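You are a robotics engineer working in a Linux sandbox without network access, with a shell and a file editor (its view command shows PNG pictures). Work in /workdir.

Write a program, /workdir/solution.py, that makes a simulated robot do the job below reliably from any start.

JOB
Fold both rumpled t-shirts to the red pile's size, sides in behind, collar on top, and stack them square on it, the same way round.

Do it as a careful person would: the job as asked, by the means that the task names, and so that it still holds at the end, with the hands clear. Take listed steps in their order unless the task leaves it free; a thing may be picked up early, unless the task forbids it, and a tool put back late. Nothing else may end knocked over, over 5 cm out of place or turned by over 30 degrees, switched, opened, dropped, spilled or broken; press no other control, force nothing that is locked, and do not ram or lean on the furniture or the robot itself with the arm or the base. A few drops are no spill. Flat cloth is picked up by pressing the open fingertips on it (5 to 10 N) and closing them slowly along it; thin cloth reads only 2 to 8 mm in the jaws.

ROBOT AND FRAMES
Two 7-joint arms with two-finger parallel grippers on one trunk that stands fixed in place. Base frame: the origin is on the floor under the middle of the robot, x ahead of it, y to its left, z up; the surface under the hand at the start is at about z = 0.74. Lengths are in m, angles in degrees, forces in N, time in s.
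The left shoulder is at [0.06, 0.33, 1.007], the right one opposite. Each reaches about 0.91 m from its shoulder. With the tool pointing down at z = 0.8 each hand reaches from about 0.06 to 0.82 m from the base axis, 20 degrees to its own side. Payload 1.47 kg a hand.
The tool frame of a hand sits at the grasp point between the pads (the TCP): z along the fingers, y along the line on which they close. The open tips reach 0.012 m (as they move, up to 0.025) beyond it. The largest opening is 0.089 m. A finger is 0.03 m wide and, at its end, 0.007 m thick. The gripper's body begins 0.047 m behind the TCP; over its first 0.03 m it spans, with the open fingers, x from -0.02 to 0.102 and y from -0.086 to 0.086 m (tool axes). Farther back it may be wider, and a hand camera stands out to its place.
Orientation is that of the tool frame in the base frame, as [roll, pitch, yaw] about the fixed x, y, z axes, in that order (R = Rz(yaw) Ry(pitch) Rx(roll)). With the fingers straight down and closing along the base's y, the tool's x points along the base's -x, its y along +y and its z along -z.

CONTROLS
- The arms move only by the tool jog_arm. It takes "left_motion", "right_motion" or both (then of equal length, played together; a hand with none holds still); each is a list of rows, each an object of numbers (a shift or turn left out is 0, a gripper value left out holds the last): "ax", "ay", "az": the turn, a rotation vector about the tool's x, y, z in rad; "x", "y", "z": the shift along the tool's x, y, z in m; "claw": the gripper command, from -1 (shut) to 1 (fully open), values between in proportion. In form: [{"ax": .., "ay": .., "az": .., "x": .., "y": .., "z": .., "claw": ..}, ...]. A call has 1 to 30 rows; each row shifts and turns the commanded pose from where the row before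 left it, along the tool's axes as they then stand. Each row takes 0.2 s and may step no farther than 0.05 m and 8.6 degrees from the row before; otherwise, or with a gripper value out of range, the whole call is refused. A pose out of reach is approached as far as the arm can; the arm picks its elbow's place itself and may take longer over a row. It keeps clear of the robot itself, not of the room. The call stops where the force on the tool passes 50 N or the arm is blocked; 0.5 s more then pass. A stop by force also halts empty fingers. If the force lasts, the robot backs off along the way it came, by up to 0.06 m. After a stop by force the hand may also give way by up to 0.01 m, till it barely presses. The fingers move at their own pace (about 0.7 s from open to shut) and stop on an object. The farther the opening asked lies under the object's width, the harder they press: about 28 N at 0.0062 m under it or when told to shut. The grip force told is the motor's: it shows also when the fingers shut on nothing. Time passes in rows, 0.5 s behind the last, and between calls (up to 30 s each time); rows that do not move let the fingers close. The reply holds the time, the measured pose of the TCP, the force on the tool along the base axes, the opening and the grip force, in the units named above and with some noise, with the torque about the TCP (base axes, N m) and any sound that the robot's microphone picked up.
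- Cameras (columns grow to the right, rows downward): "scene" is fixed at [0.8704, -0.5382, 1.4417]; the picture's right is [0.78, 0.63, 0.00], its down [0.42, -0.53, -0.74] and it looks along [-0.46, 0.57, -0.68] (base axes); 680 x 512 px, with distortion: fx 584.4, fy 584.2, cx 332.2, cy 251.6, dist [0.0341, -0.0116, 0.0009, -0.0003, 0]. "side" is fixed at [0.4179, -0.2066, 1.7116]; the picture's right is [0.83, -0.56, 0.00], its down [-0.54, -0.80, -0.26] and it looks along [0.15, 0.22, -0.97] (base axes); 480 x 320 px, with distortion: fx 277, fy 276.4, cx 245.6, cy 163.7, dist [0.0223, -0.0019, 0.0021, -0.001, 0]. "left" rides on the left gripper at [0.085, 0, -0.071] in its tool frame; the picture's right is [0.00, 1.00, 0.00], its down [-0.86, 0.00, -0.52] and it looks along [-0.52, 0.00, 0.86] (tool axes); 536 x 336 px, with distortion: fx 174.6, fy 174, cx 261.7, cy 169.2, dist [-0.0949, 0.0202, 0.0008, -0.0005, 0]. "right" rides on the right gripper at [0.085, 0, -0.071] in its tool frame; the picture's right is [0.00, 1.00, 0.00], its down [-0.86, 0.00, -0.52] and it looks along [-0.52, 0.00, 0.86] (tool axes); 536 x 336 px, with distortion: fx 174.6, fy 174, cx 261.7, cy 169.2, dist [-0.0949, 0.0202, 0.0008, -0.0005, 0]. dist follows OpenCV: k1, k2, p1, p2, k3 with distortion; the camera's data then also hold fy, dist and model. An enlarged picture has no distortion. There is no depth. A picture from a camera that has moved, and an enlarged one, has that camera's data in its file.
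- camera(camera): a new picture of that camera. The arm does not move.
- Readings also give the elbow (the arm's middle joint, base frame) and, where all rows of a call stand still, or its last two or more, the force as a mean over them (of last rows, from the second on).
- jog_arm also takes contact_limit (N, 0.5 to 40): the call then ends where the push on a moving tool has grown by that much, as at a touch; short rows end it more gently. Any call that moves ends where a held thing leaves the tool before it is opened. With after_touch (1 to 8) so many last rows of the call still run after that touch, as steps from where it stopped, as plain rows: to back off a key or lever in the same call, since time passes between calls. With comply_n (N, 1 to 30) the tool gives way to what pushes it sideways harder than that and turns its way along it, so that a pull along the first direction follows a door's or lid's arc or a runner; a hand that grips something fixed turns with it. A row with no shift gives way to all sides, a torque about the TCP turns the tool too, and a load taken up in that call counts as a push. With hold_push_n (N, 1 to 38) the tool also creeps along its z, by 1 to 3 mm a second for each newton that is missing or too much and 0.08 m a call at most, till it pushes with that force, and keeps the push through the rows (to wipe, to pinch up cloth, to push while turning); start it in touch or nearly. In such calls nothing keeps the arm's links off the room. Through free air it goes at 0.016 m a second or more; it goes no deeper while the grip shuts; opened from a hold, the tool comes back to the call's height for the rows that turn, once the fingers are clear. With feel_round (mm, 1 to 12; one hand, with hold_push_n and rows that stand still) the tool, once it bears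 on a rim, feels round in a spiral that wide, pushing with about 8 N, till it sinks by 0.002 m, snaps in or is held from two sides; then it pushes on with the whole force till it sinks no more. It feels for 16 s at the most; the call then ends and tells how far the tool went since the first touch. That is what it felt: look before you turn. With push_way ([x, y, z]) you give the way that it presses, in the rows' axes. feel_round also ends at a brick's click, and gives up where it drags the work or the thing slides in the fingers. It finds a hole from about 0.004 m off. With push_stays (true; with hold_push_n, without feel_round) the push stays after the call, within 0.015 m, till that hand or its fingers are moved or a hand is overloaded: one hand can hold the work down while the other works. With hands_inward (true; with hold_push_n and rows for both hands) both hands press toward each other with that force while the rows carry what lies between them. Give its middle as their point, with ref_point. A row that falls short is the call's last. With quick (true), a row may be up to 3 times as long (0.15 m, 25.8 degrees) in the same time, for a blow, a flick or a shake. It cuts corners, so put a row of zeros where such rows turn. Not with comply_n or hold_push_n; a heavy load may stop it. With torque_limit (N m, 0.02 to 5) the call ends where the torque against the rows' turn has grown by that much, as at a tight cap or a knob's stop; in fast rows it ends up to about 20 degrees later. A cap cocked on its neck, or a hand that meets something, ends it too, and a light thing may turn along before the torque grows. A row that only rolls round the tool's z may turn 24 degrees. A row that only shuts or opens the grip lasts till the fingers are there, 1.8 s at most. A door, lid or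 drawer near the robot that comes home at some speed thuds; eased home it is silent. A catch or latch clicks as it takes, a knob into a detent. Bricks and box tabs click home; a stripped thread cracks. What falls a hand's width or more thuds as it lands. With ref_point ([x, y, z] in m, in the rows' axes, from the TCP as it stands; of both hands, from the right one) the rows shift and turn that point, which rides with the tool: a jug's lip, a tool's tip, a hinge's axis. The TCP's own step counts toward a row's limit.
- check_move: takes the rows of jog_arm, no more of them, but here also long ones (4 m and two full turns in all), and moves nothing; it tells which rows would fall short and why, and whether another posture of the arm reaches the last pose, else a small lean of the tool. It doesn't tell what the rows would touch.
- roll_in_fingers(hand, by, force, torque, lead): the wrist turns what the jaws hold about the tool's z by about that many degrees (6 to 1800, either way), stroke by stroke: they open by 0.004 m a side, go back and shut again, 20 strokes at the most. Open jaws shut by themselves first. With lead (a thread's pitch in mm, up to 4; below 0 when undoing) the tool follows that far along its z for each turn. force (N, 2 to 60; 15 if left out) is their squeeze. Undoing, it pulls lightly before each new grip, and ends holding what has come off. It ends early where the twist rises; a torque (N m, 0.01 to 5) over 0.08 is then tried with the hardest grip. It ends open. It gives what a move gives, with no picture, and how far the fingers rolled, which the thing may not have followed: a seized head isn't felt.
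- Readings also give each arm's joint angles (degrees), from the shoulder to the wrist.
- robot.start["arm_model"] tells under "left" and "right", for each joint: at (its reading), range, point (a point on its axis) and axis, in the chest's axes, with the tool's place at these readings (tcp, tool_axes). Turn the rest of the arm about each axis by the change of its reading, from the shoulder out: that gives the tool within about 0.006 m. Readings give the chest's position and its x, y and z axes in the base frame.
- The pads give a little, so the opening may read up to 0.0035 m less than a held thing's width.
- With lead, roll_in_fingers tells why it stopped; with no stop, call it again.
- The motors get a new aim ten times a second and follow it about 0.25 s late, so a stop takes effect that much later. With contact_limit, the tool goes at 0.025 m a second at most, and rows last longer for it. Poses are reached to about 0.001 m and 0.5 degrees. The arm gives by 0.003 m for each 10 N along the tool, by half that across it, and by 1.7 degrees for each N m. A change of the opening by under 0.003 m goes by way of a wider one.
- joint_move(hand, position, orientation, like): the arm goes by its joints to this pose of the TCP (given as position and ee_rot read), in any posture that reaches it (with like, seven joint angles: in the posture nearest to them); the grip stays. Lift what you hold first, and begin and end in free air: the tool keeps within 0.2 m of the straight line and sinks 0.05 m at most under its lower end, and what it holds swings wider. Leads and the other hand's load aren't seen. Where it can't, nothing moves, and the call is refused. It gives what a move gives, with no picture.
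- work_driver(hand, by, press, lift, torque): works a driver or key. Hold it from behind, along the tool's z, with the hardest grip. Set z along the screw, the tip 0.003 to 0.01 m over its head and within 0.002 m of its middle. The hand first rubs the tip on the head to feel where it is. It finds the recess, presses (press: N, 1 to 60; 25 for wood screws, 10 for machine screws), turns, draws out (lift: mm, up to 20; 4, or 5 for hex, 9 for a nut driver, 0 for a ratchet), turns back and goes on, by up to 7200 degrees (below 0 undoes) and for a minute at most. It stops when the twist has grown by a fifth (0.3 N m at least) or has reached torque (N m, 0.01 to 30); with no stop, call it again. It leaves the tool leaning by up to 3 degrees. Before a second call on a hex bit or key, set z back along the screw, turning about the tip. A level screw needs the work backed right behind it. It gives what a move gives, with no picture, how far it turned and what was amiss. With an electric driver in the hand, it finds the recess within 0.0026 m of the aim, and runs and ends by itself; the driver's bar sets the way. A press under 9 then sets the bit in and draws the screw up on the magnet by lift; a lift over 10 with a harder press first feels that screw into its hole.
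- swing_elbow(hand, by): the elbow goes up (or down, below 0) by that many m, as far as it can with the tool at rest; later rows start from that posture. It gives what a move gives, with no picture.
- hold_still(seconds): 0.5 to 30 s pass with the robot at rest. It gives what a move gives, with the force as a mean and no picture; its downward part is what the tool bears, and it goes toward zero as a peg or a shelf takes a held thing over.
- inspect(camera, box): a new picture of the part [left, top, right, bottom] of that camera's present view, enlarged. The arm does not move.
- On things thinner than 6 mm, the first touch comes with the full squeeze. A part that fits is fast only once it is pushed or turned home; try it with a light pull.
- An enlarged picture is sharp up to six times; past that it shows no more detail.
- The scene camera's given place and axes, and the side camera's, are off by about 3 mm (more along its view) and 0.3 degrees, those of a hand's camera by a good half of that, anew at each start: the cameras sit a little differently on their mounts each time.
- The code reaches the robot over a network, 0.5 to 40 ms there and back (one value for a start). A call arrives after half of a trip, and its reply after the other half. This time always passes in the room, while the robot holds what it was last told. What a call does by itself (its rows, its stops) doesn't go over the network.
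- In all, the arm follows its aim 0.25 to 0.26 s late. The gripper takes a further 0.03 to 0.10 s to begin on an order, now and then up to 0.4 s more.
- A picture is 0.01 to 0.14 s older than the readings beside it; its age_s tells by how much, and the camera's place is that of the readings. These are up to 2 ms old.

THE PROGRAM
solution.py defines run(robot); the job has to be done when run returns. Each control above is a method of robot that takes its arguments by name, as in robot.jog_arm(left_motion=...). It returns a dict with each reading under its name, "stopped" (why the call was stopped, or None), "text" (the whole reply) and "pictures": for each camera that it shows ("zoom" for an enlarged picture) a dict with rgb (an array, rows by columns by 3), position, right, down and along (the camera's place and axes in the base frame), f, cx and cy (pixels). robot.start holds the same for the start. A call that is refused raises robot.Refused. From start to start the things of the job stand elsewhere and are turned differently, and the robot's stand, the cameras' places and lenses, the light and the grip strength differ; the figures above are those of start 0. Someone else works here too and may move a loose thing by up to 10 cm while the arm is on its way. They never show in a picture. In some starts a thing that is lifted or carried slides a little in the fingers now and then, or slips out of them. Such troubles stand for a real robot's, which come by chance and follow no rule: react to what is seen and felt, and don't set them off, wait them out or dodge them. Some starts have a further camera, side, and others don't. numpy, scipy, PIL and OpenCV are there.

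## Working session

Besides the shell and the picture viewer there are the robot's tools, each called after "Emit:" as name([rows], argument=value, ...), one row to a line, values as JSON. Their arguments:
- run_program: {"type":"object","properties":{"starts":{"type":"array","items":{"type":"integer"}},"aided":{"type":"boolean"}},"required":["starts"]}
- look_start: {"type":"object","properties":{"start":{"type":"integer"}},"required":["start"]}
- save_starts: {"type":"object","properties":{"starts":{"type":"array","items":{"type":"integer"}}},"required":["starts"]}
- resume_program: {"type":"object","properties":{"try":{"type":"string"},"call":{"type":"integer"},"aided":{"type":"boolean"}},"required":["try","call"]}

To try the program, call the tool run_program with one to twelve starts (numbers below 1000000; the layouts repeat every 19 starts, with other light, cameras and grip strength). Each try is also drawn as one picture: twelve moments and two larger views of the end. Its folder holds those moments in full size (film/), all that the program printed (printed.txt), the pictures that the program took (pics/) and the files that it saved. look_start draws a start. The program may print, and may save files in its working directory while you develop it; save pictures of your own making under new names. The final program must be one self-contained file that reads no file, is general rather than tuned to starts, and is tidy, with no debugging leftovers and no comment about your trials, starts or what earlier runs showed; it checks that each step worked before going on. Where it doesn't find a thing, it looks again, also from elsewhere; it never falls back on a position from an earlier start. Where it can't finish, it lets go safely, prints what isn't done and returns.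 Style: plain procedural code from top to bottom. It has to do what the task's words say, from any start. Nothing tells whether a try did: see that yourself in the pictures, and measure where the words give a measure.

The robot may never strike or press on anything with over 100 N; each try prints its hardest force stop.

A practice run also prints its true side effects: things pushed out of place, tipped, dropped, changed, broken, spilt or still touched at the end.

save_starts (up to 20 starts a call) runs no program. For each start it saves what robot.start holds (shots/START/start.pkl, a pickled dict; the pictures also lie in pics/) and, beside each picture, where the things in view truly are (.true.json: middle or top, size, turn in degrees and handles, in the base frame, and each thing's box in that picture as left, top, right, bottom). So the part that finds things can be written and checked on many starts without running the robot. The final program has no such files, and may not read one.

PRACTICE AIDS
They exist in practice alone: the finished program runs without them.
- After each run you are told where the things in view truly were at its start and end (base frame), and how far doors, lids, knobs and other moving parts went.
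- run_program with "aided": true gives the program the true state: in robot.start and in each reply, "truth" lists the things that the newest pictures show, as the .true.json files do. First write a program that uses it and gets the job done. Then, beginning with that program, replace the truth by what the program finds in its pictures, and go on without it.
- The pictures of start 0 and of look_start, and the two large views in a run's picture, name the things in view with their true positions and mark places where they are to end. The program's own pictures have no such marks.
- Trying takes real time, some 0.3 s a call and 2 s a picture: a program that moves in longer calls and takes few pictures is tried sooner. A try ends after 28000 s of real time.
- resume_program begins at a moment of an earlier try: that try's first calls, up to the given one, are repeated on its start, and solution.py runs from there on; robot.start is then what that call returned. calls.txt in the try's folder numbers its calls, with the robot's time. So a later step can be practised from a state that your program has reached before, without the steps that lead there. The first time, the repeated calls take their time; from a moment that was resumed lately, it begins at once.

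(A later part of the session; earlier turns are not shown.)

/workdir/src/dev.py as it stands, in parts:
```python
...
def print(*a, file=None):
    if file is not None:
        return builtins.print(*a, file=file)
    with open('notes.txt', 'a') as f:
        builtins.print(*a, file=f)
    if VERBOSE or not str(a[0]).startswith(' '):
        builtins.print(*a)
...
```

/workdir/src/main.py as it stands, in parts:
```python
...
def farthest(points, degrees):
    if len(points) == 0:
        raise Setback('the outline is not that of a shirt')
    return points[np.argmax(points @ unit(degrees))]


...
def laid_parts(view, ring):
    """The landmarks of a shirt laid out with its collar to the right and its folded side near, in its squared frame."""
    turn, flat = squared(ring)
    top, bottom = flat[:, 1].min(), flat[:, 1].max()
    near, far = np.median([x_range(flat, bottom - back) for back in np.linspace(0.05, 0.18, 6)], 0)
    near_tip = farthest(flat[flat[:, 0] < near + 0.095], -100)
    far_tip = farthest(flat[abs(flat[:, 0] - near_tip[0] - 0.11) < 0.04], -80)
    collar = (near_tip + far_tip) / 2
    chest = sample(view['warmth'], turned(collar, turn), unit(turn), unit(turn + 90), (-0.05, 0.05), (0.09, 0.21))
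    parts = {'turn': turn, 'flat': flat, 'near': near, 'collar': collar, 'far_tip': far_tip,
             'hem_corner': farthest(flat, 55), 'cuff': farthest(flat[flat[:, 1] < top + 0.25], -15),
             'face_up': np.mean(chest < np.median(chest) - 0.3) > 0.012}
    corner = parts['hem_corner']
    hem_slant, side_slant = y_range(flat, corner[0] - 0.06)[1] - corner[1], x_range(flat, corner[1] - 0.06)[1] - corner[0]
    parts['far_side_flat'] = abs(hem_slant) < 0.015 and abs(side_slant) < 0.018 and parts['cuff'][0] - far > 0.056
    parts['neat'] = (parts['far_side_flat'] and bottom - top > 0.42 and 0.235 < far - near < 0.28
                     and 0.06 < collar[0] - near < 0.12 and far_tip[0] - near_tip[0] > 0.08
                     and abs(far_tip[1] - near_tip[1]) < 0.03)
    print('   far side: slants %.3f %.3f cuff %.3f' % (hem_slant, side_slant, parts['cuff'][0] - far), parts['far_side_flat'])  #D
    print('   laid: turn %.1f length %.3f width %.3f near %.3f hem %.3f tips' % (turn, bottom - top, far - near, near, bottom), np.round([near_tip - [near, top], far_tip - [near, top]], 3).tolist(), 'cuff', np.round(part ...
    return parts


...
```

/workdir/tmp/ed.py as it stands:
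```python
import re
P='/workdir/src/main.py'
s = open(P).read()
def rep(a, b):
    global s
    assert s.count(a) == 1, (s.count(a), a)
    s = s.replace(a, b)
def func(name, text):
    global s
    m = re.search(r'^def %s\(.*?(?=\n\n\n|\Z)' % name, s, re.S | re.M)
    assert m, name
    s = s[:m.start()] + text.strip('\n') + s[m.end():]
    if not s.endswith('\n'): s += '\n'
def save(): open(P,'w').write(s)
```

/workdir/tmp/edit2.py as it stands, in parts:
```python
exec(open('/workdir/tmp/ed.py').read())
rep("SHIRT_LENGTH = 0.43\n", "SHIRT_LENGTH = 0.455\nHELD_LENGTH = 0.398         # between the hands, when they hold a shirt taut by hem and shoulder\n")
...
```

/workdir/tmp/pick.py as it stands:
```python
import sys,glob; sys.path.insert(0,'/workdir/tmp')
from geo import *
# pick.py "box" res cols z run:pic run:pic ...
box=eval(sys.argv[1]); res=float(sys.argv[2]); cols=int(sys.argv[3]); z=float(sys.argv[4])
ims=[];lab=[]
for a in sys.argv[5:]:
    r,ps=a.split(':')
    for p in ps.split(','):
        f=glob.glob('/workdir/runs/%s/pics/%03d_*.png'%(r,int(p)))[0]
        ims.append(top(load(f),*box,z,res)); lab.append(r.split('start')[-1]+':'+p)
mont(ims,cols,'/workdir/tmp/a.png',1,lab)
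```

View /workdir/tmp/a.png

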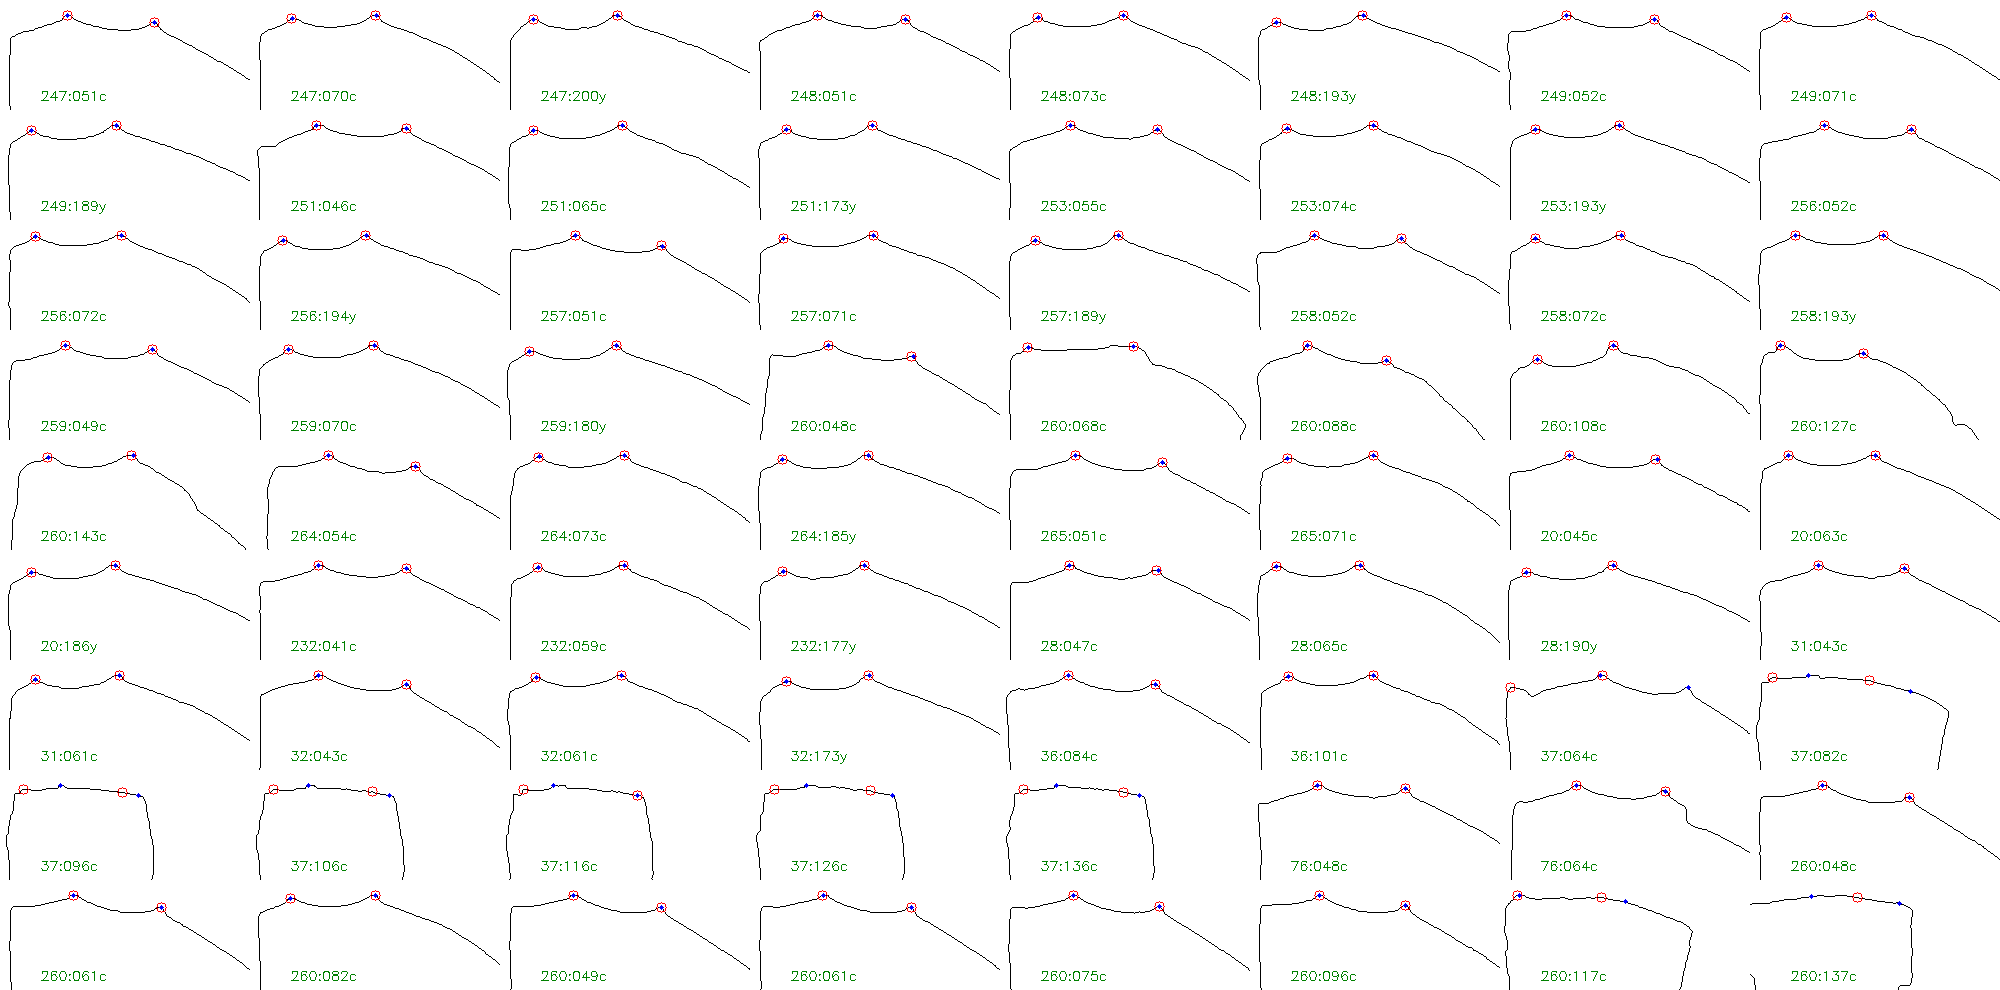

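```bash
cd /workdir; python3 - <<'E'
exec(open('/workdir/tmp/ed.py').read())
rep("""    near_tip = farthest(flat[flat[:, 0] < near + 0.095], -100)
    far_tip = farthest(flat[abs(flat[:, 0] - near_tip[0] - 0.11) < 0.04], -80)
""","""    far_tip = farthest(flat, -74)
    near_tip = farthest(flat[abs(flat[:, 0] - far_tip[0] + 0.107) < 0.025], -95)
""")
save()
E
sed -n 12,60p runs/026_start265/printed.txt; ls runs/026_start265/pics | grep png | tr '\n' ' '; grep -h -A2 'size cream\|size yellow' runs/026_*/printed.txt | grep -B1 -A1 'drift right' | head -0; for r in runs/026_*; do echo $r $(grep -h 'span' $r/printed.txt | awk '{print $3"/"$4}'); done
```

```text
   span 0.402 0.0037 0.0037
   laid: turn 0.5 length 0.453 width 0.256 near 0.408 hem -0.038 tips [[0.034, 0.004], [0.142, 0.0]] cuff [0.324 0.118] print 0.0000 0.0000 neat True
   drift right [ 0.729 -0.356] [0.    0.003] match 0.99
   pressed [(0.0023, 5.1), (0.0021, 6.1)]
   size cream [0.171 0.446] fill 0.94
   drift right [ 0.565 -0.47 ] [-0.0015 -0.0015] match 0.98
   pressed [(0.0057, 7.7), (0.0032, 4.8)]
Folding the cream shirt in half: the right hand missed the cloth.
   size cream [0.175 0.441] fill 0.92
   drift right [ 0.552 -0.485] [ 0.0015 -0.003 ] match 0.99
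   pressed [(0.0061, 5.4), (0.003, 5.3)]
Folding the cream shirt in half: the right hand missed the cloth.
   size cream [0.179 0.438] fill 0.90
   drift right [ 0.537 -0.5  ] [0.0015 0.    ] match 0.98
   pressed [(0.0064, 6.5), (0.0042, 5.6)]
Folding the cream shirt in half: the right hand missed the cloth.
   size cream [0.18  0.439] fill 0.90
   drift right [ 0.523 -0.515] [ 0.0015 -0.0015] match 0.96
   pressed [(0.0064, 5.1), (0.0039, 6.6)]
Folding the cream shirt in half: the right hand missed the cloth.
   size cream [0.179 0.436] fill 0.92
Not done: folding and stacking the cream and the yellow shirt (it would not fold in half).
000_left.png 000_right.png 000_scene.png 000_side.png 005_right.png 007_right.png 010_right.png 011_zoom.png 014_left.png 015_zoom.png 019_right.png 021_right.png 022_zoom.png 026_left.png 036_right.png 045_scene.png 050_right.png 051_zoom.png 055_right.png 065_scene.png 070_right.png 071_zoom.png 075_right.png 086_right.png 087_zoom.png 091_right.png 102_right.png 104_right.png 105_zoom.png 109_right.png 121_right.png 123_right.png 124_zoom.png 127_right.png 138_right.png 140_right.png 141_zoom.png 145_right.png 155_right.png 157_right.png 158_zoom.png runs/026_start247 0.0031/0.0045 0.0037/0.0035 0.0052/0.0041
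runs/026_start248 0.0033/0.0041 0.0041/0.004 0.0041/0.0041
runs/026_start249 0.0042/0.0035 0.0036/0.004 0.0041/0.0034
runs/026_start251 0.0033/0.0038 0.0041/0.0041 0.004/0.0045
runs/026_start253 0.0038/0.0042 0.0038/0.004 0.0052/0.0037
runs/026_start256 0.0035/0.0042 0.0045/0.0037 0.0041/0.0046
runs/026_start257 0.004/0.0043 0.0036/0.0044 0.0048/0.0037
runs/026_start258 0.0034/0.0036 0.0035/0.0039 0.0055/0.0038
runs/026_start259 0.0038/0.0043 0.0055/0.0039 0.0048/0.0037
runs/026_start260 0.0037/0.0034 0.0027/0.0042 0.0024/0.0046 0.0028/0.0046 0.0033/0.0039 0.0028/0.0042 0.0036/0.004
runs/026_start264 0.005/0.0037 0.004/0.0039 0.0037/0.0035
runs/026_start265 0.0037/0.0033 0.0037/0.0037
```

```bash
cd /workdir; python3 tmp/pick.py "(0.33,0.7,-0.62,-0.3)" 0.0007 4 0.748 026_start265:87,105,124,141 026_start264:$(ls runs/026_start264/pics | grep zoom.png | sed -n 6p | cut -c1-3) 026_start249:$(ls runs/026_start249/pics | grep zoom.png | sed -n 6p | cut -c1-3) 026_start251:$(ls runs/026_start251/pics | grep zoom.png | sed -n 6p | cut -c1-3) 026_start256:$(ls runs/026_start256/pics | grep zoom.png | sed -n 6p | cut -c1-3) 2>&1 | tail -3; awk '/t=1[0-9][0-9]/{p=1} p' runs/026_start265/log.txt | sed -n 1,75p | cut -c1-150
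```

```text
joint_move right t=102.8 real=930
    l [0.5, 0.279, 0.29, -44.9, -0.141, -0.142] F=[-0.4, 0.1, 0.4] w=0.0887 q=[9, -7, -2, 110, 0, 77, -38]
    r [0.729, -0.356, 0.131, -89.5, -0.102, 0.199] F=[-0.3, 0.1, 1.0] w=0.0889 q=[-1, 45, -2, 64, 1, 72, 86]
joint_move left t=105.5 real=933
    l [0.663, -0.075, 0.101, -89.387, 1.867, -7.182] F=[0.7, 0.0, 0.4] w=0.0887 q=[31, 57, 2, 49, 3, 69, -58]
    r [0.729, -0.356, 0.131, -89.5, -0.102, 0.199] F=[-0.4, -0.1, -0.1] w=0.0889 q=[-1, 45, -2, 63, 1, 72, 87]
camera right t=-1.0 real=934
jog_arm 6 t=107.5 real=945
    l [0.661, -0.073, 0.002, -89.5, 0.053, -6.1] F=[-1.1, -1.7, 3.3] w=0.0298 q=[31, 65, 3, 49, 3, 62, -59]
    r [0.73, -0.354, 0.002, -89.4, 0.102, -0.199] F=[-0.8, 0.6, 2.4] w=0.0304 q=[-1, 53, -2, 70, 2, 56, 87]
jog_arm 1 t=108.2 real=956
    l [0.661, -0.073, 0.002, -89.505, -0.047, -6.101] F=[-0.2, -0.1, 5.2] w=0.0298 q=[31, 66, 3, 48, 3, 62, -59]
    r [0.73, -0.354, 0.002, -89.4, 0.102, -0.199] F=[-0.8, 0.0, 3.7] w=0.0304 q=[-1, 53, -2, 70, 2, 56, 87]
jog_arm 1 t=108.9 real=969
    l [0.661, -0.073, 0.002, -89.5, 0.054, -6.2] F=[-0.8, -0.5, 5.1] w=0.0298 q=[31, 66, 3, 49, 3, 62, -59]
    r [0.73, -0.354, 0.002, -89.4, 0.102, -0.199] F=[-1.8, 1.0, 6.1] w=0.0304 q=[-1, 54, -2, 70, 2, 56, 86]
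jog_arm 3 t=115.3 real=1084
    l [0.662, -0.071, 0.01, -89.505, -0.046, -6.201] F=[0.3, -0.5, 0.1] w=0.0030 q=[31, 65, 3, 49, 3, 63, -59]
    r [0.729, -0.353, 0.009, -89.4, 0.102, -0.199] F=[-0.2, 0.1, -0.2] w=0.0026 q=[0, 52, -2, 71, 2, 57, 86]
jog_arm 18 t=122.0 real=1181
    l [0.506, -0.077, 0.183, -89.7, 0.098, 0.301] F=[-1.0, 0.5, 0.0] w=0.0887 q=[46, 27, -4, 83, 2, 70, -48]
    r [0.446, -0.358, 0.187, -89.6, 0.101, -0.099] F=[-0.4, 0.4, 0.5] w=0.0885 q=[101, 39, -116, 133, 37, 71, 55]
joint_move left t=124.3 real=1184
    l [0.501, 0.279, 0.29, -44.9, -0.283, -0.0] F=[0.8, 0.4, 0.3] w=0.0887 q=[7, -7, -1, 110, 0, 77, -38]
    r [0.446, -0.358, 0.187, -89.6, 0.101, -0.099] F=[-0.9, 0.8, 0.4] w=0.0885 q=[101, 39, -116, 133, 37, 71, 55]
joint_move right t=127.3 real=1186
    l [0.501, 0.279, 0.29, -44.9, -0.283, -0.0] F=[0.0, -0.6, 0.3] w=0.0887 q=[7, -7, -1, 110, 0, 77, -38]
    r [0.499, -0.247, 0.455, 0.008, 8.6, 0.1] F=[-0.2, -1.0, -1.4] w=0.0885 q=[11, -7, 0, 85, -2, 94, 11]
camera right t=-1.0 real=1187
inspect right t=-1.0 real=1189
joint_move right t=129.9 real=1191
    l [0.501, 0.279, 0.29, -44.9, -0.283, -0.0] F=[0.4, -0.7, -0.5] w=0.0887 q=[7, -7, -1, 110, 0, 77, -38]
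    r [0.565, -0.469, 0.131, -0.2, 0.2, 0.099] F=[0.2, -0.1, -0.6] w=0.0885 q=[7, 16, -24, 111, 8, 55, -21]
joint_move left t=132.9 real=1195
    l [0.433, -0.46, 0.1, -60.4, 23.759, -41.823] F=[0.7, 0.1, 0.2] w=0.0887 q=[52, 68, 23, 52, -54, 19, 36]
    r [0.565, -0.469, 0.131, -0.2, 0.2, 0.099] F=[1.2, -0.4, 0.4] w=0.0885 q=[7, 16, -24, 111, 8, 55, -21]
camera right t=-1.0 real=1196
jog_arm 6 t=134.8 real=1214
    l [0.432, -0.462, 0.006, -60.446, 24.351, -43.096] F=[-0.7, 0.9, 7.7] w=0.0406 q=[56, 82, 17, 42, -55, 12, 40]
    r [0.564, -0.473, 0.003, -0.5, -0.001, -0.1] F=[-0.9, 0.4, 4.8] w=0.0400 q=[3, 29, -20, 116, 15, 38, -26]
jog_arm 3 t=142.0 real=1364
    l [0.431, -0.462, 0.011, -60.6, 24.054, -42.689] F=[0.1, 0.2, -0.5] w=0.0034 q=[56, 80, 17, 43, -54, 12, 40]
    r [0.564, -0.472, 0.013, -0.499, -0.303, -0.297] F=[0.8, -0.2, -0.1] w=0.0007 q=[4, 28, -20, 116, 14, 39, -25]
jog_arm 1 t=143.5 real=1389
    l [0.431, -0.462, 0.025, -60.6, 24.054, -42.689] F=[0.0, 0.8, 0.2] w=0.0034 q=[56, 78, 17, 45, -54, 13, 40]
    r [0.563, -0.472, 0.028, -0.499, -0.303, -0.297] F=[0.0, 0.1, 0.3] w=0.0007 q=[4, 26, -21, 115, 13, 41, -24]
jog_arm 1 t=144.3 real=1403
    l [0.431, -0.462, 0.026, -60.6, 24.054, -42.689] F=[-0.5, 0.6, 0.0] w=0.0403 q=[56, 78, 18, 45, -54, 13, 40]
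    r [0.563, -0.472, 0.028, -0.499, -0.303, -0.297] F=[-0.6, 0.2, 0.3] w=0.0397 q=[4, 26, -21, 115, 13, 41, -24]
jog_arm 5 t=146.8 real=1417
    l [0.433, -0.465, 0.201, -60.445, 24.055, -42.574] F=[-0.5, 0.4, 0.6] w=0.0403 q=[52, 62, 29, 49, -49, 28, 29]
    r [0.563, -0.472, 0.197, -0.499, -0.403, -0.297] F=[0.0, 0.2, -0.6] w=0.0397 q=[6, 11, -24, 105, 5, 65, -18]
jog_arm 8 t=149.8 real=1420
    l [0.428, -0.168, 0.2, -60.5, 24.129, -42.647] F=[0.2, -0.3, 0.7] w=0.0888 q=[8, 13, 37, 128, -55, -9, 37]
    r [0.562, -0.473, 0.202, -0.6, -0.301, -0.097] F=[-0.3, 0.3, 0.7] w=0.0890 q=[6, 11, -24, 104, 5, 66, -19]
joint_move left t=152.2 real=1424
    l [0.501, 0.281, 0.29, -44.8, 0.07, 0.212] F=[0.0, 0.3, -0.4] w=0.0888 q=[7, -7, -1, 110, 0, 77, -38]
    r [0.562, -0.473, 0.202, -0.5, -0.301, -0.097] F=[-0.6, -0.5, 0.5] w=0.0890 q=[6, 11, -24, 104, 5, 66, -19]
joint_move right t=153.8 real=1426
    l [0.501, 0.28, 0.29, -44.9, -0.071, 0.212] F=[0.4, 0.4, 0.8] w=0.0888 q=[8, -7, -1, 110, 0, 77, -38]
    r [0.5, -0.147, 0.455, 0.1, 8.6, 0.015] F=[-0.1, 0.6, 0.1] w=0.0890 q=[29, -1, -4, 78, -4, 96, 24]
camera right t=-1.0 real=1428
joint_move right t=155.0 real=1429
    l [0.501, 0.28, 0.29, -44.9, -0.071, 0.212] F=[0.5, 0.4, 0.2] w=0.0888 q=[8, -7, -1, 110, 0, 77, -38]
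    r [0.5, -0.27, 0.455, -0.2, 7.2, -0.025] F=[0.9, 0.4, 0.6] w=0.0890 q=[8, -7, 1, 84, -1, 96, 8]
camera right t=-1.0 real=1431
inspect right t=-1.0 real=1433
joint_move right t=156.9 real=1435
    l [0.501, 0.28, 0.29, -44.9, -0.071, 0.212] F=[0.5, -0.9, -0.3] w=0.0888 q=[8, -7, -1, 110, 0, 77, -38]
    r [0.552, -0.485, 0.13, -3.3, -0.088, 0.205] F=[-0.1, 0.0, 0.3] w=0.0890 q=[-38, 14, 21, 113, -6, 54, -10]
joint_move left t=159.2 real=1438
    l [0.419, -0.463, 0.1, -58.43, 24.347, -39.03] F=[-0.1, 0.3, 0.9] w=0.0888 q=[58, 66, 16, 52, -44, 21, 36]
    r [0.552, -0.485, 0.13, -3.3, 0.006, 0.1] F=[-0.4, -0.4, 0.3] w=0.0890 q=[-38, 14, 21, 113, -6, 54, -10]
camera right t=-1.0 real=1440
jog_arm 6 t=161.2 real=1458
```

View /workdir/tmp/a.png

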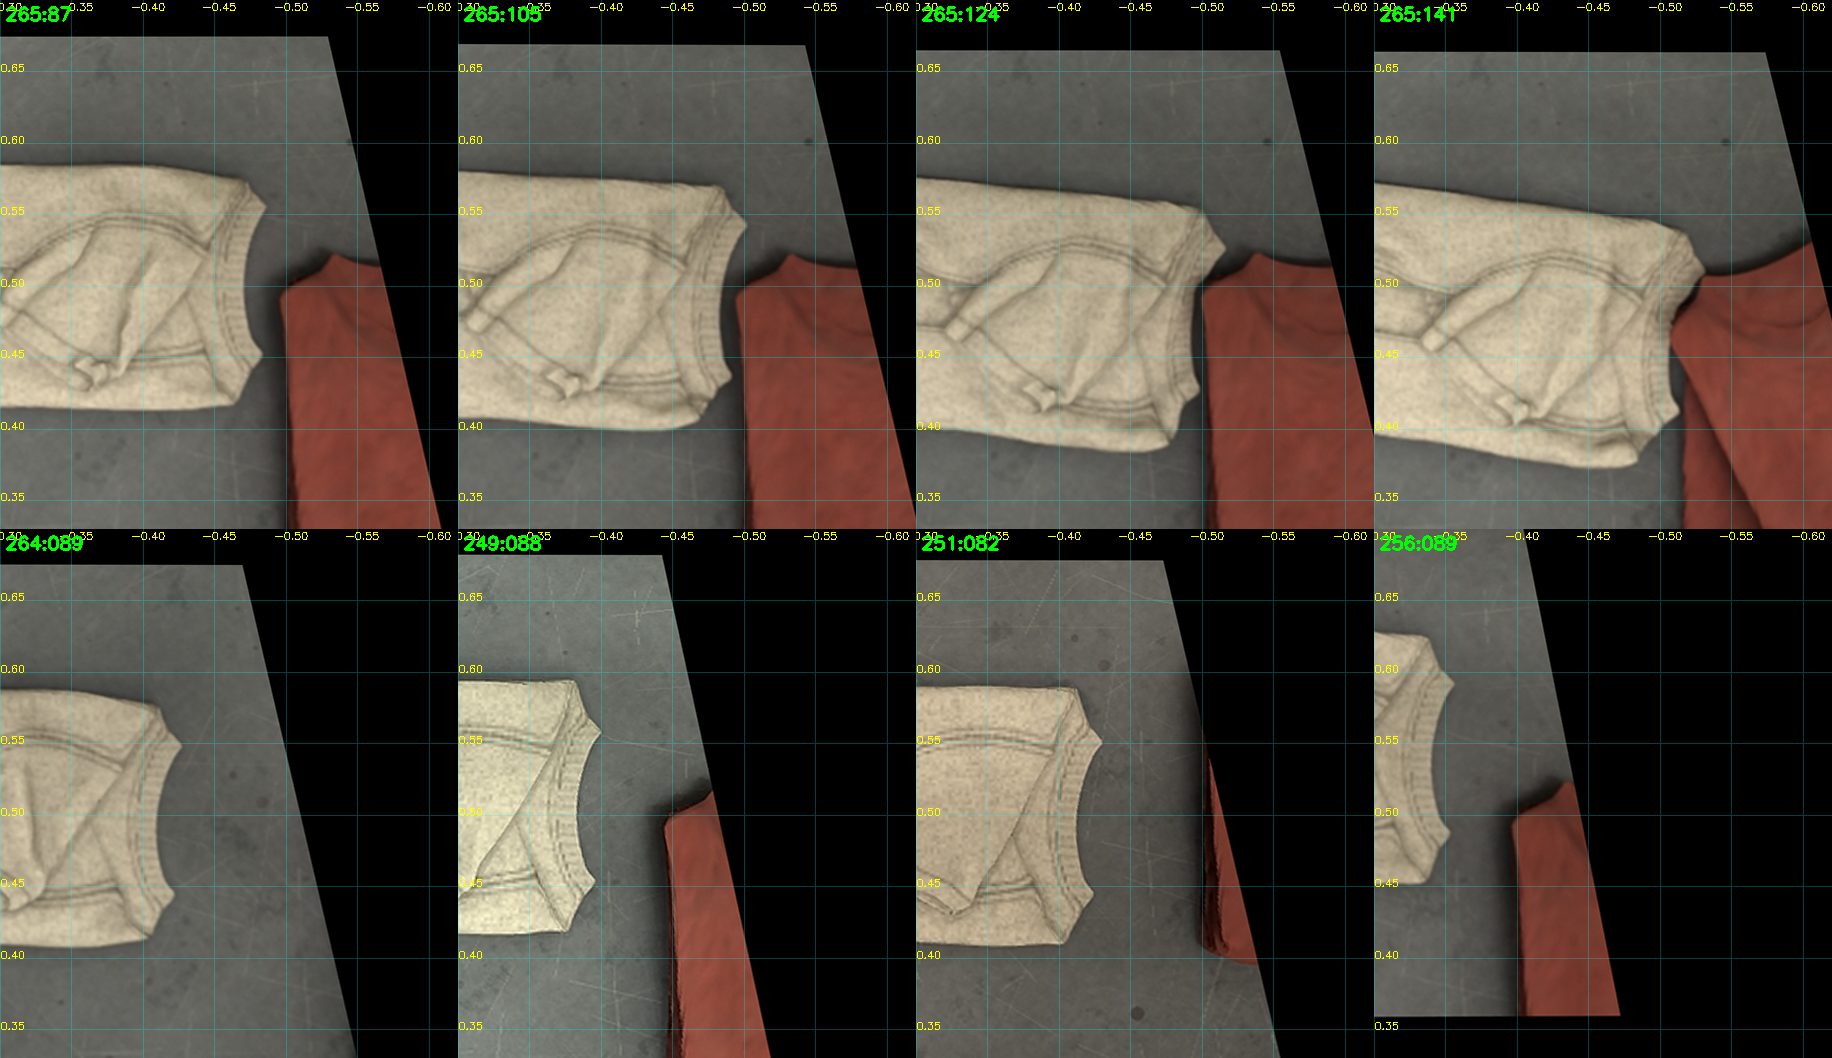

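```bash
cd /workdir; for r in runs/026_*; do echo $r $(grep -h -A2 'size .* 0.4[0-9]*\]' $r/printed.txt | grep pressed | sed 's/pressed//') ; done; grep -h 'stacked' runs/026_*/printed.txt; cat tmp/ends.py; python3 tmp/ends.py 026 5
```

```text
runs/026_start247 [(0.0053, 4.0), (0.0026, 7.5)] [(0.0054, 4.7), (0.003, 6.2)]
runs/026_start248 [(0.004, 6.5), (0.003, 4.0)] [(0.0049, 4.7), (0.0031, 4.9)]
runs/026_start249 [(0.0052, 6.2), (0.003, 4.8)]
runs/026_start251 [(0.0051, 5.5), (0.0031, 4.3)] [(0.0053, 4.8), (0.0031, 5.4)]
runs/026_start253 [(0.0057, 5.7), (0.0031, 4.5)]
runs/026_start256 [(0.0046, 4.2), (0.0031, 5.0)] [(0.0048, 5.6), (0.0031, 5.1)]
runs/026_start257 [(0.0042, 6.2), (0.003, 5.0)] [(0.0052, 4.7), (0.0031, 4.9)]
runs/026_start258 [(0.0055, 4.5), (0.0034, 4.1)] [(0.0046, 5.7), (0.0033, 4.8)]
runs/026_start259 [(0.005, 5.1), (0.0029, 5.2)] [(0.0039, 5.1), (0.0025, 6.3)]
runs/026_start260
runs/026_start264 [(0.0047, 5.3), (0.0027, 4.4)] [(0.0048, 5.3), (0.0029, 5.8)]
runs/026_start265 [(0.0057, 7.7), (0.0032, 4.8)] [(0.0061, 5.4), (0.003, 5.3)] [(0.0064, 6.5), (0.0042, 5.6)] [(0.0064, 5.1), (0.0039, 6.6)]
   stacked cream [-0.1   -0.105] [0.12 0.11] middle [0.009 0.002]
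   stacked yellow [-0.105 -0.097] [0.117 0.118] middle [0.004 0.006]
   stacked cream [-0.102 -0.116] [0.124 0.109] middle [ 0.013 -0.001]
   stacked yellow [-0.112 -0.101] [0.109 0.099] middle [0.002 0.001]
   stacked cream [-0.102 -0.099] [0.121 0.115] middle [0.007 0.004]
   stacked yellow [-0.109 -0.099] [0.116 0.094] middle [ 0.002 -0.001]
   stacked cream [-0.115 -0.097] [0.106 0.107] middle [-0.007  0.001]
   stacked yellow [-0.106 -0.104] [0.117 0.111] middle [0.005 0.003]
   stacked cream [-0.117 -0.115] [0.108 0.114] middle [-0.003 -0.001]
   stacked yellow [-0.109 -0.115] [0.117 0.099] middle [ 0.005 -0.003]
   stacked cream [-0.101 -0.114] [0.121 0.097] middle [ 0.01  -0.007]
   stacked yellow [-0.11  -0.098] [0.111 0.088] middle [-0.002 -0.002]
   stacked cream [-0.111 -0.107] [0.118 0.112] middle [-0.     0.003]
   stacked yellow [-0.112 -0.101] [0.119 0.109] middle [0.003 0.004]
   stacked cream [-0.11  -0.113] [0.118 0.107] middle [ 0.002 -0.003]
   stacked yellow [-0.102 -0.105] [0.124 0.109] middle [0.008 0.002]
   stacked cream [-0.109 -0.097] [0.113 0.111] middle [-0.     0.005]
   stacked yellow [-0.109 -0.097] [0.112 0.102] middle [0.001 0.004]
   stacked cream [-0.105 -0.109] [0.125 0.12 ] middle [0.011 0.001]
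   stacked yellow [-0.1   -0.114] [0.132 0.096] middle [ 0.017 -0.005]
import sys,glob; sys.path.insert(0,'/workdir/tmp'); sys.path.insert(0,'/workdir')
from geo import *
import solution as S
# ends.py RUNPREFIX cols [k]: k-th last zoom, cropped about the stack
ims=[];lab=[]; k=int(sys.argv[3]) if len(sys.argv)>3 else 1
for r in sorted(glob.glob('/workdir/runs/%s*'%sys.argv[1])):
    fs=sorted(glob.glob(r+'/pics/*zoom.png'))
    if not fs: continue
    p=load(fs[-k]); ring=S.outline(S.top_view(p,0.08),('red','cream','yellow'),(0.5,-0.55))
    if ring is None: continue
    c=S.middle(ring); ims.append(top(p,c[0]-.16,c[0]+.16,c[1]-.16,c[1]+.16,0.82,0.001)); lab.append(r.split('start')[-1])
mont(ims,int(sys.argv[2]),'/workdir/tmp/a.png',1,lab)
```

View /workdir/tmp/a.png

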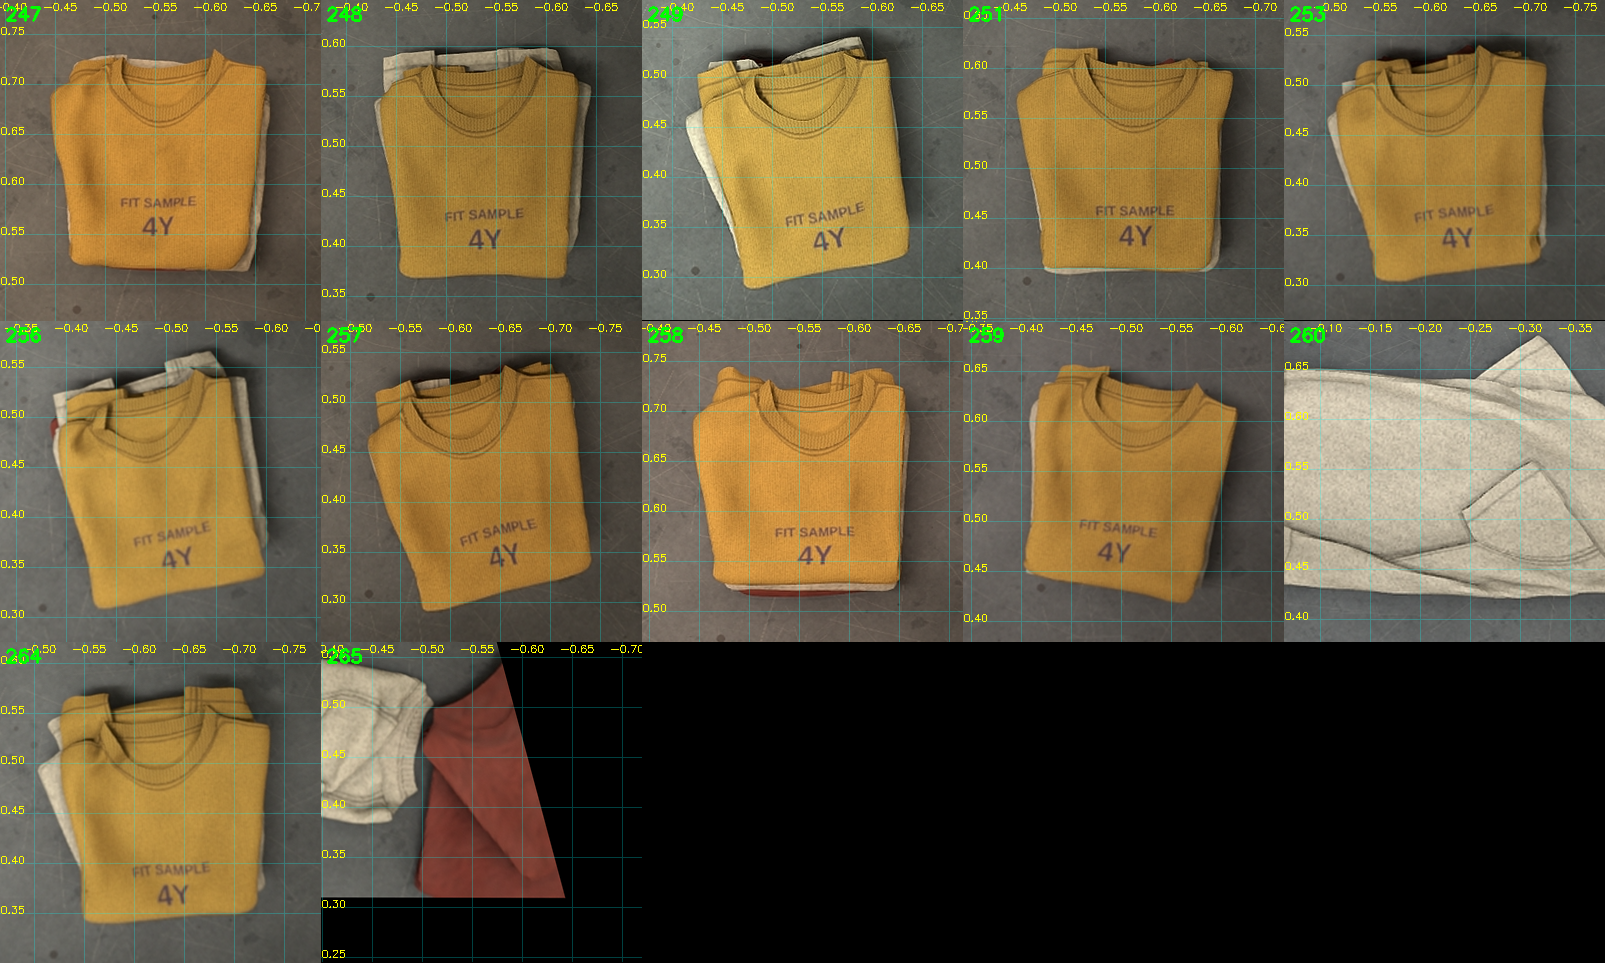

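```bash
cd /workdir; cat tmp/ba.py; python3 tmp/ba.py cream 026_start249 026_start253 026_start264 026_start247
```

```text
import sys,glob; sys.path.insert(0,'/workdir/tmp'); sys.path.insert(0,'/workdir')
from geo import *
import solution as S
# ba.py name RUN... : strip, folded on table, on pile
name=sys.argv[1]; A=[];B=[];C=[]
for r in sys.argv[2:]:
    r=glob.glob('/workdir/runs/'+r)[0]; got={}
    for f in sorted(glob.glob(r+'/pics/*zoom.png')):
        p=load(f); v=S.top_view(p,0.012); ring=S.outline(v,(name,),(0.5,-0.2))
        if ring is None: continue
        sz=np.ptp(ring,axis=0); c=S.middle(ring)
        if sz[0]<0.22 and sz[1]>0.4: got['strip']=(p,c)
        elif sz.max()<0.29 and 'strip' in got and c[1]>-0.2 and sz[0]<0.215: got['table']=(p,c)
        elif 'table' in got and sz.max()<0.31 and 'pile' not in got:
            z=0.062 if name=='cream' else 0.082
            got['pile']=(p,S.middle(S.outline(S.top_view(p,z),(name,),(0.5,-0.3))),z)
    def T(p,c,z): return top(p,c[0]-.14,c[0]+.14,c[1]-.14,c[1]+.14,0.74+z,0.0009,0.05)
    if 'strip' in got: p,c=got['strip']; A.append(T(p,c-[0,0.11],0.008))
    if 'table' in got: B.append(np.ascontiguousarray(np.rot90(T(*got['table'],0.016),-1)))
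    if 'pile' in got: C.append(T(*got['pile']))
mont(A+B+C,len(B),'/workdir/tmp/a.png',1,['']*99)
```

View /workdir/tmp/a.png

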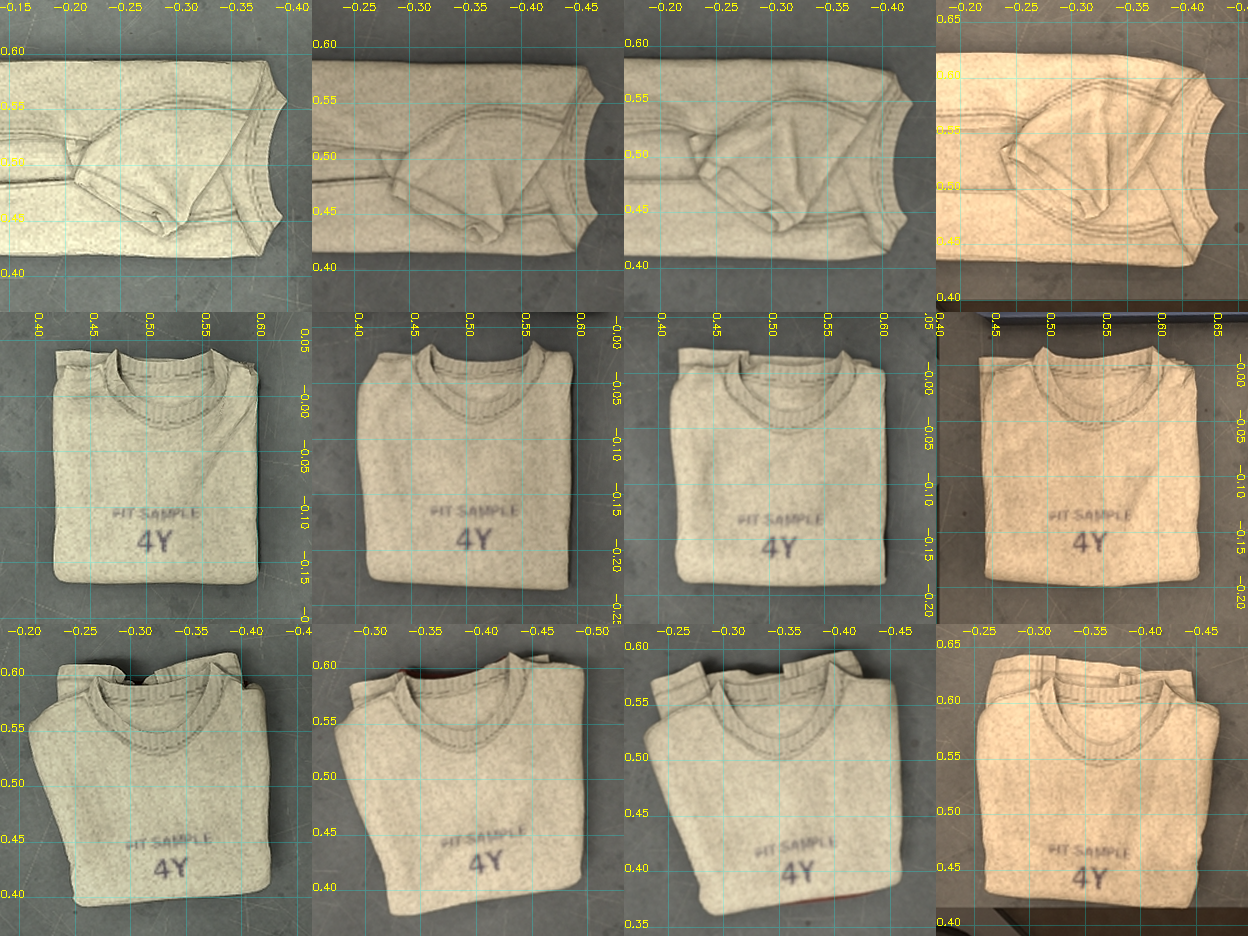

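```bash
cd /workdir; cat runs/027_start249/printed.txt; grep -A2 '^jog_arm' runs/027_start249/log.txt | tail -32 | cut -c1-150; ls runs/027_start249/pics | grep png | tr '\n' ' '; cat runs/026_start249/calls.txt | sed -n 68,84p | tr '\n' ';'
```

```text
   drift right [ 0.419 -0.628] [ 0.    -0.003] match 0.99
   pile [ 0.416 -0.296] 4.9 expected [ 0.419 -0.301]
   drift right [0.587 0.016] [-0.003  0.   ] match 0.99
   pressed [(0.0022, 7.9), (0.0025, 5.9)]
   widths [0.0017, 0.0066]
   ! stopped in row 18 (left hand): the held thing left the tool; the commanded pose is now the measured one
Traceback (most recent call last):
  File "solution.py", line 849, in run
    move(robot, both(held + [0, -0.04], 0.1, turn, (22, -12), (0, -5)),
    ~~~~^^^^^^^^^^^^^^^^^^^^^^^^^^^^^^^^^^^^^^^^^^^^^^^^^^^^^^^^^^^^^^^
  File "solution.py", line 353, in move
    raise Setback(reply['stopped'])
<run_path>.Setback: stopped in row 18 (left hand): the held thing left the tool; the commanded pose is now the measured one
jog_arm 2 t=161.8 real=1266
    l [0.5, 0.28, 0.29, -45.1, -0.142, -0.141] F=[-0.7, 0.7, 0.8] w=0.0883 q=[8, -7, -2, 110, 0, 77, -38]
    r [0.419, -0.667, -0.012, 91.707, -0.332, 7.794] F=[-0.3, 1.1, 1.3] w=0.0889 q=[-44, 28, -1, 117, 8, 41, -143]
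jog_arm 14 t=165.1 real=1272
    l [0.5, 0.28, 0.29, -45.1, -0.142, -0.141] F=[0.0, 1.4, -0.4] w=0.0883 q=[8, -7, -2, 110, 0, 77, -38]
    r [0.418, -0.404, -0.006, 90.028, -0.401, 8.0] F=[-0.5, -1.6, 1.6] w=0.0889 q=[-26, 8, 11, 148, 13, 27, -117]
jog_arm 6 t=166.8 real=1275
    l [0.5, 0.28, 0.29, -45.1, -0.212, -0.07] F=[0.0, 0.2, -0.4] w=0.0883 q=[8, -7, -2, 110, 0, 77, -38]
    r [0.417, -0.435, 0.16, 90.007, -0.1, 7.9] F=[0.7, -0.6, 0.2] w=0.0889 q=[-28, -14, 7, 138, 10, 59, -117]
--
jog_arm 6 t=176.5 real=1302
    l [0.432, 0.033, 0.004, 0.125, 24.146, -5.119] F=[0.1, -0.2, 0.9] w=0.0499 q=[24, 16, 12, 138, -78, 13, 110]
    r [0.585, 0.014, 0.004, -0.1, -0.009, -4.9] F=[-0.7, -0.6, 3.0] w=0.0504 q=[35, 46, -1, 82, -4, 54, 37]
jog_arm 1 t=177.2 real=1313
    l [0.434, 0.032, 0.003, 0.125, 24.146, -5.119] F=[0.4, -0.1, 1.7] w=0.0499 q=[24, 17, 12, 138, -79, 13, 110]
    r [0.586, 0.015, 0.003, -0.1, -0.009, -5.0] F=[-1.2, -0.2, 3.4] w=0.0504 q=[35, 47, -1, 81, -4, 55, 37]
jog_arm 1 t=178.0 real=1324
    l [0.434, 0.032, 0.002, 0.094, 24.039, -4.853] F=[-3.8, 1.9, 8.9] w=0.0505 q=[24, 17, 12, 138, -78, 13, 110]
    r [0.586, 0.015, 0.003, -0.104, 0.091, -5.1] F=[-1.0, -1.1, 3.9] w=0.0504 q=[36, 47, -1, 81, -4, 55, 38]
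jog_arm 1 t=178.7 real=1337
    l [0.434, 0.032, 0.002, 0.115, 24.04, -4.75] F=[-4.0, 2.4, 7.9] w=0.0505 q=[24, 17, 12, 138, -78, 13, 109]
    r [0.586, 0.016, 0.002, -0.204, 0.082, -5.1] F=[-1.4, -2.3, 5.9] w=0.0506 q=[36, 47, -1, 81, -4, 55, 38]
jog_arm 1 t=180.2 real=1374
    l [0.435, 0.032, 0.002, -0.149, 24.021, -5.142] F=[-0.7, 1.4, 2.6] w=0.0017 q=[24, 17, 12, 138, -78, 13, 110]
    r [0.587, 0.016, 0.007, 0.182, 0.417, -5.099] F=[-0.6, -1.4, 10.1] w=0.0071 q=[36, 46, -1, 81, -4, 55, 37]
--
jog_arm 1 t=184.0 real=1444
    l [0.434, 0.032, 0.014, 0.351, 24.065, -4.933] F=[-0.4, -0.1, -0.5] w=0.0017 q=[23, 15, 13, 139, -73, 13, 105]
    r [0.585, 0.015, 0.011, 0.004, -0.1, -4.9] F=[-0.1, -0.8, 3.3] w=0.0066 q=[35, 46, -1, 82, -4, 55, 37]
jog_arm 18 t=188.3 real=1536
    l [0.309, -0.227, 0.255, -83.683, 0.496, -21.782] F=[-0.1, -1.2, -0.2] w=0.0000 q=[27, 12, 39, 103, 2, 48, -21]
    r [0.323, -0.375, 0.253, -83.71, 0.069, 3.026] F=[0.5, -0.5, -0.8] w=0.0062 q=[8, -44, -15, 144, -7, 79, 82]
102_zoom.png 104_right.png 106_right.png 107_zoom.png 109_right.png 110_zoom.png 113_right.png 120_right.png 121_zoom.png 125_right.png 68 121.6 s joint_move;69 124.7 s joint_move;70 124.7 s camera;71 124.8 s inspect;72 127.2 s joint_move;73 129.7 s joint_move;74 129.7 s camera;75 131.6 s jog_arm;76 138.0 s jog_arm;77 144.3 s jog_arm;78 146.2 s joint_move;79 147.6 s joint_move;80 147.6 s camera;81 147.8 s inspect;82 149.8 s joint_move;83 149.8 s camera;84 149.9 s inspect;
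```

```bash
cd /workdir; python3 - <<'E'
import glob,cv2,numpy as np
ims=[]
for r in ['249','253','264','247','256','257']:
    fs=sorted(glob.glob('runs/026_start%s/pics/*_scene.png'%r))
    print(r,[f[-13:-10] for f in fs])
    ims.append(cv2.imread(fs[3]))
cv2.imwrite('tmp/a.png',np.vstack([np.hstack(ims[:3]),np.hstack(ims[3:])]))
E
```

```text
249 ['000', '046', '065', '139', '184', '242']
253 ['000', '049', '068', '141', '188', '246']
264 ['000', '048', '067', '132', '179', '235']
247 ['000', '045', '064', '137', '195', '277']
256 ['000', '046', '066', '141', '189', '245']
257 ['000', '045', '065', '137', '184', '239']
```

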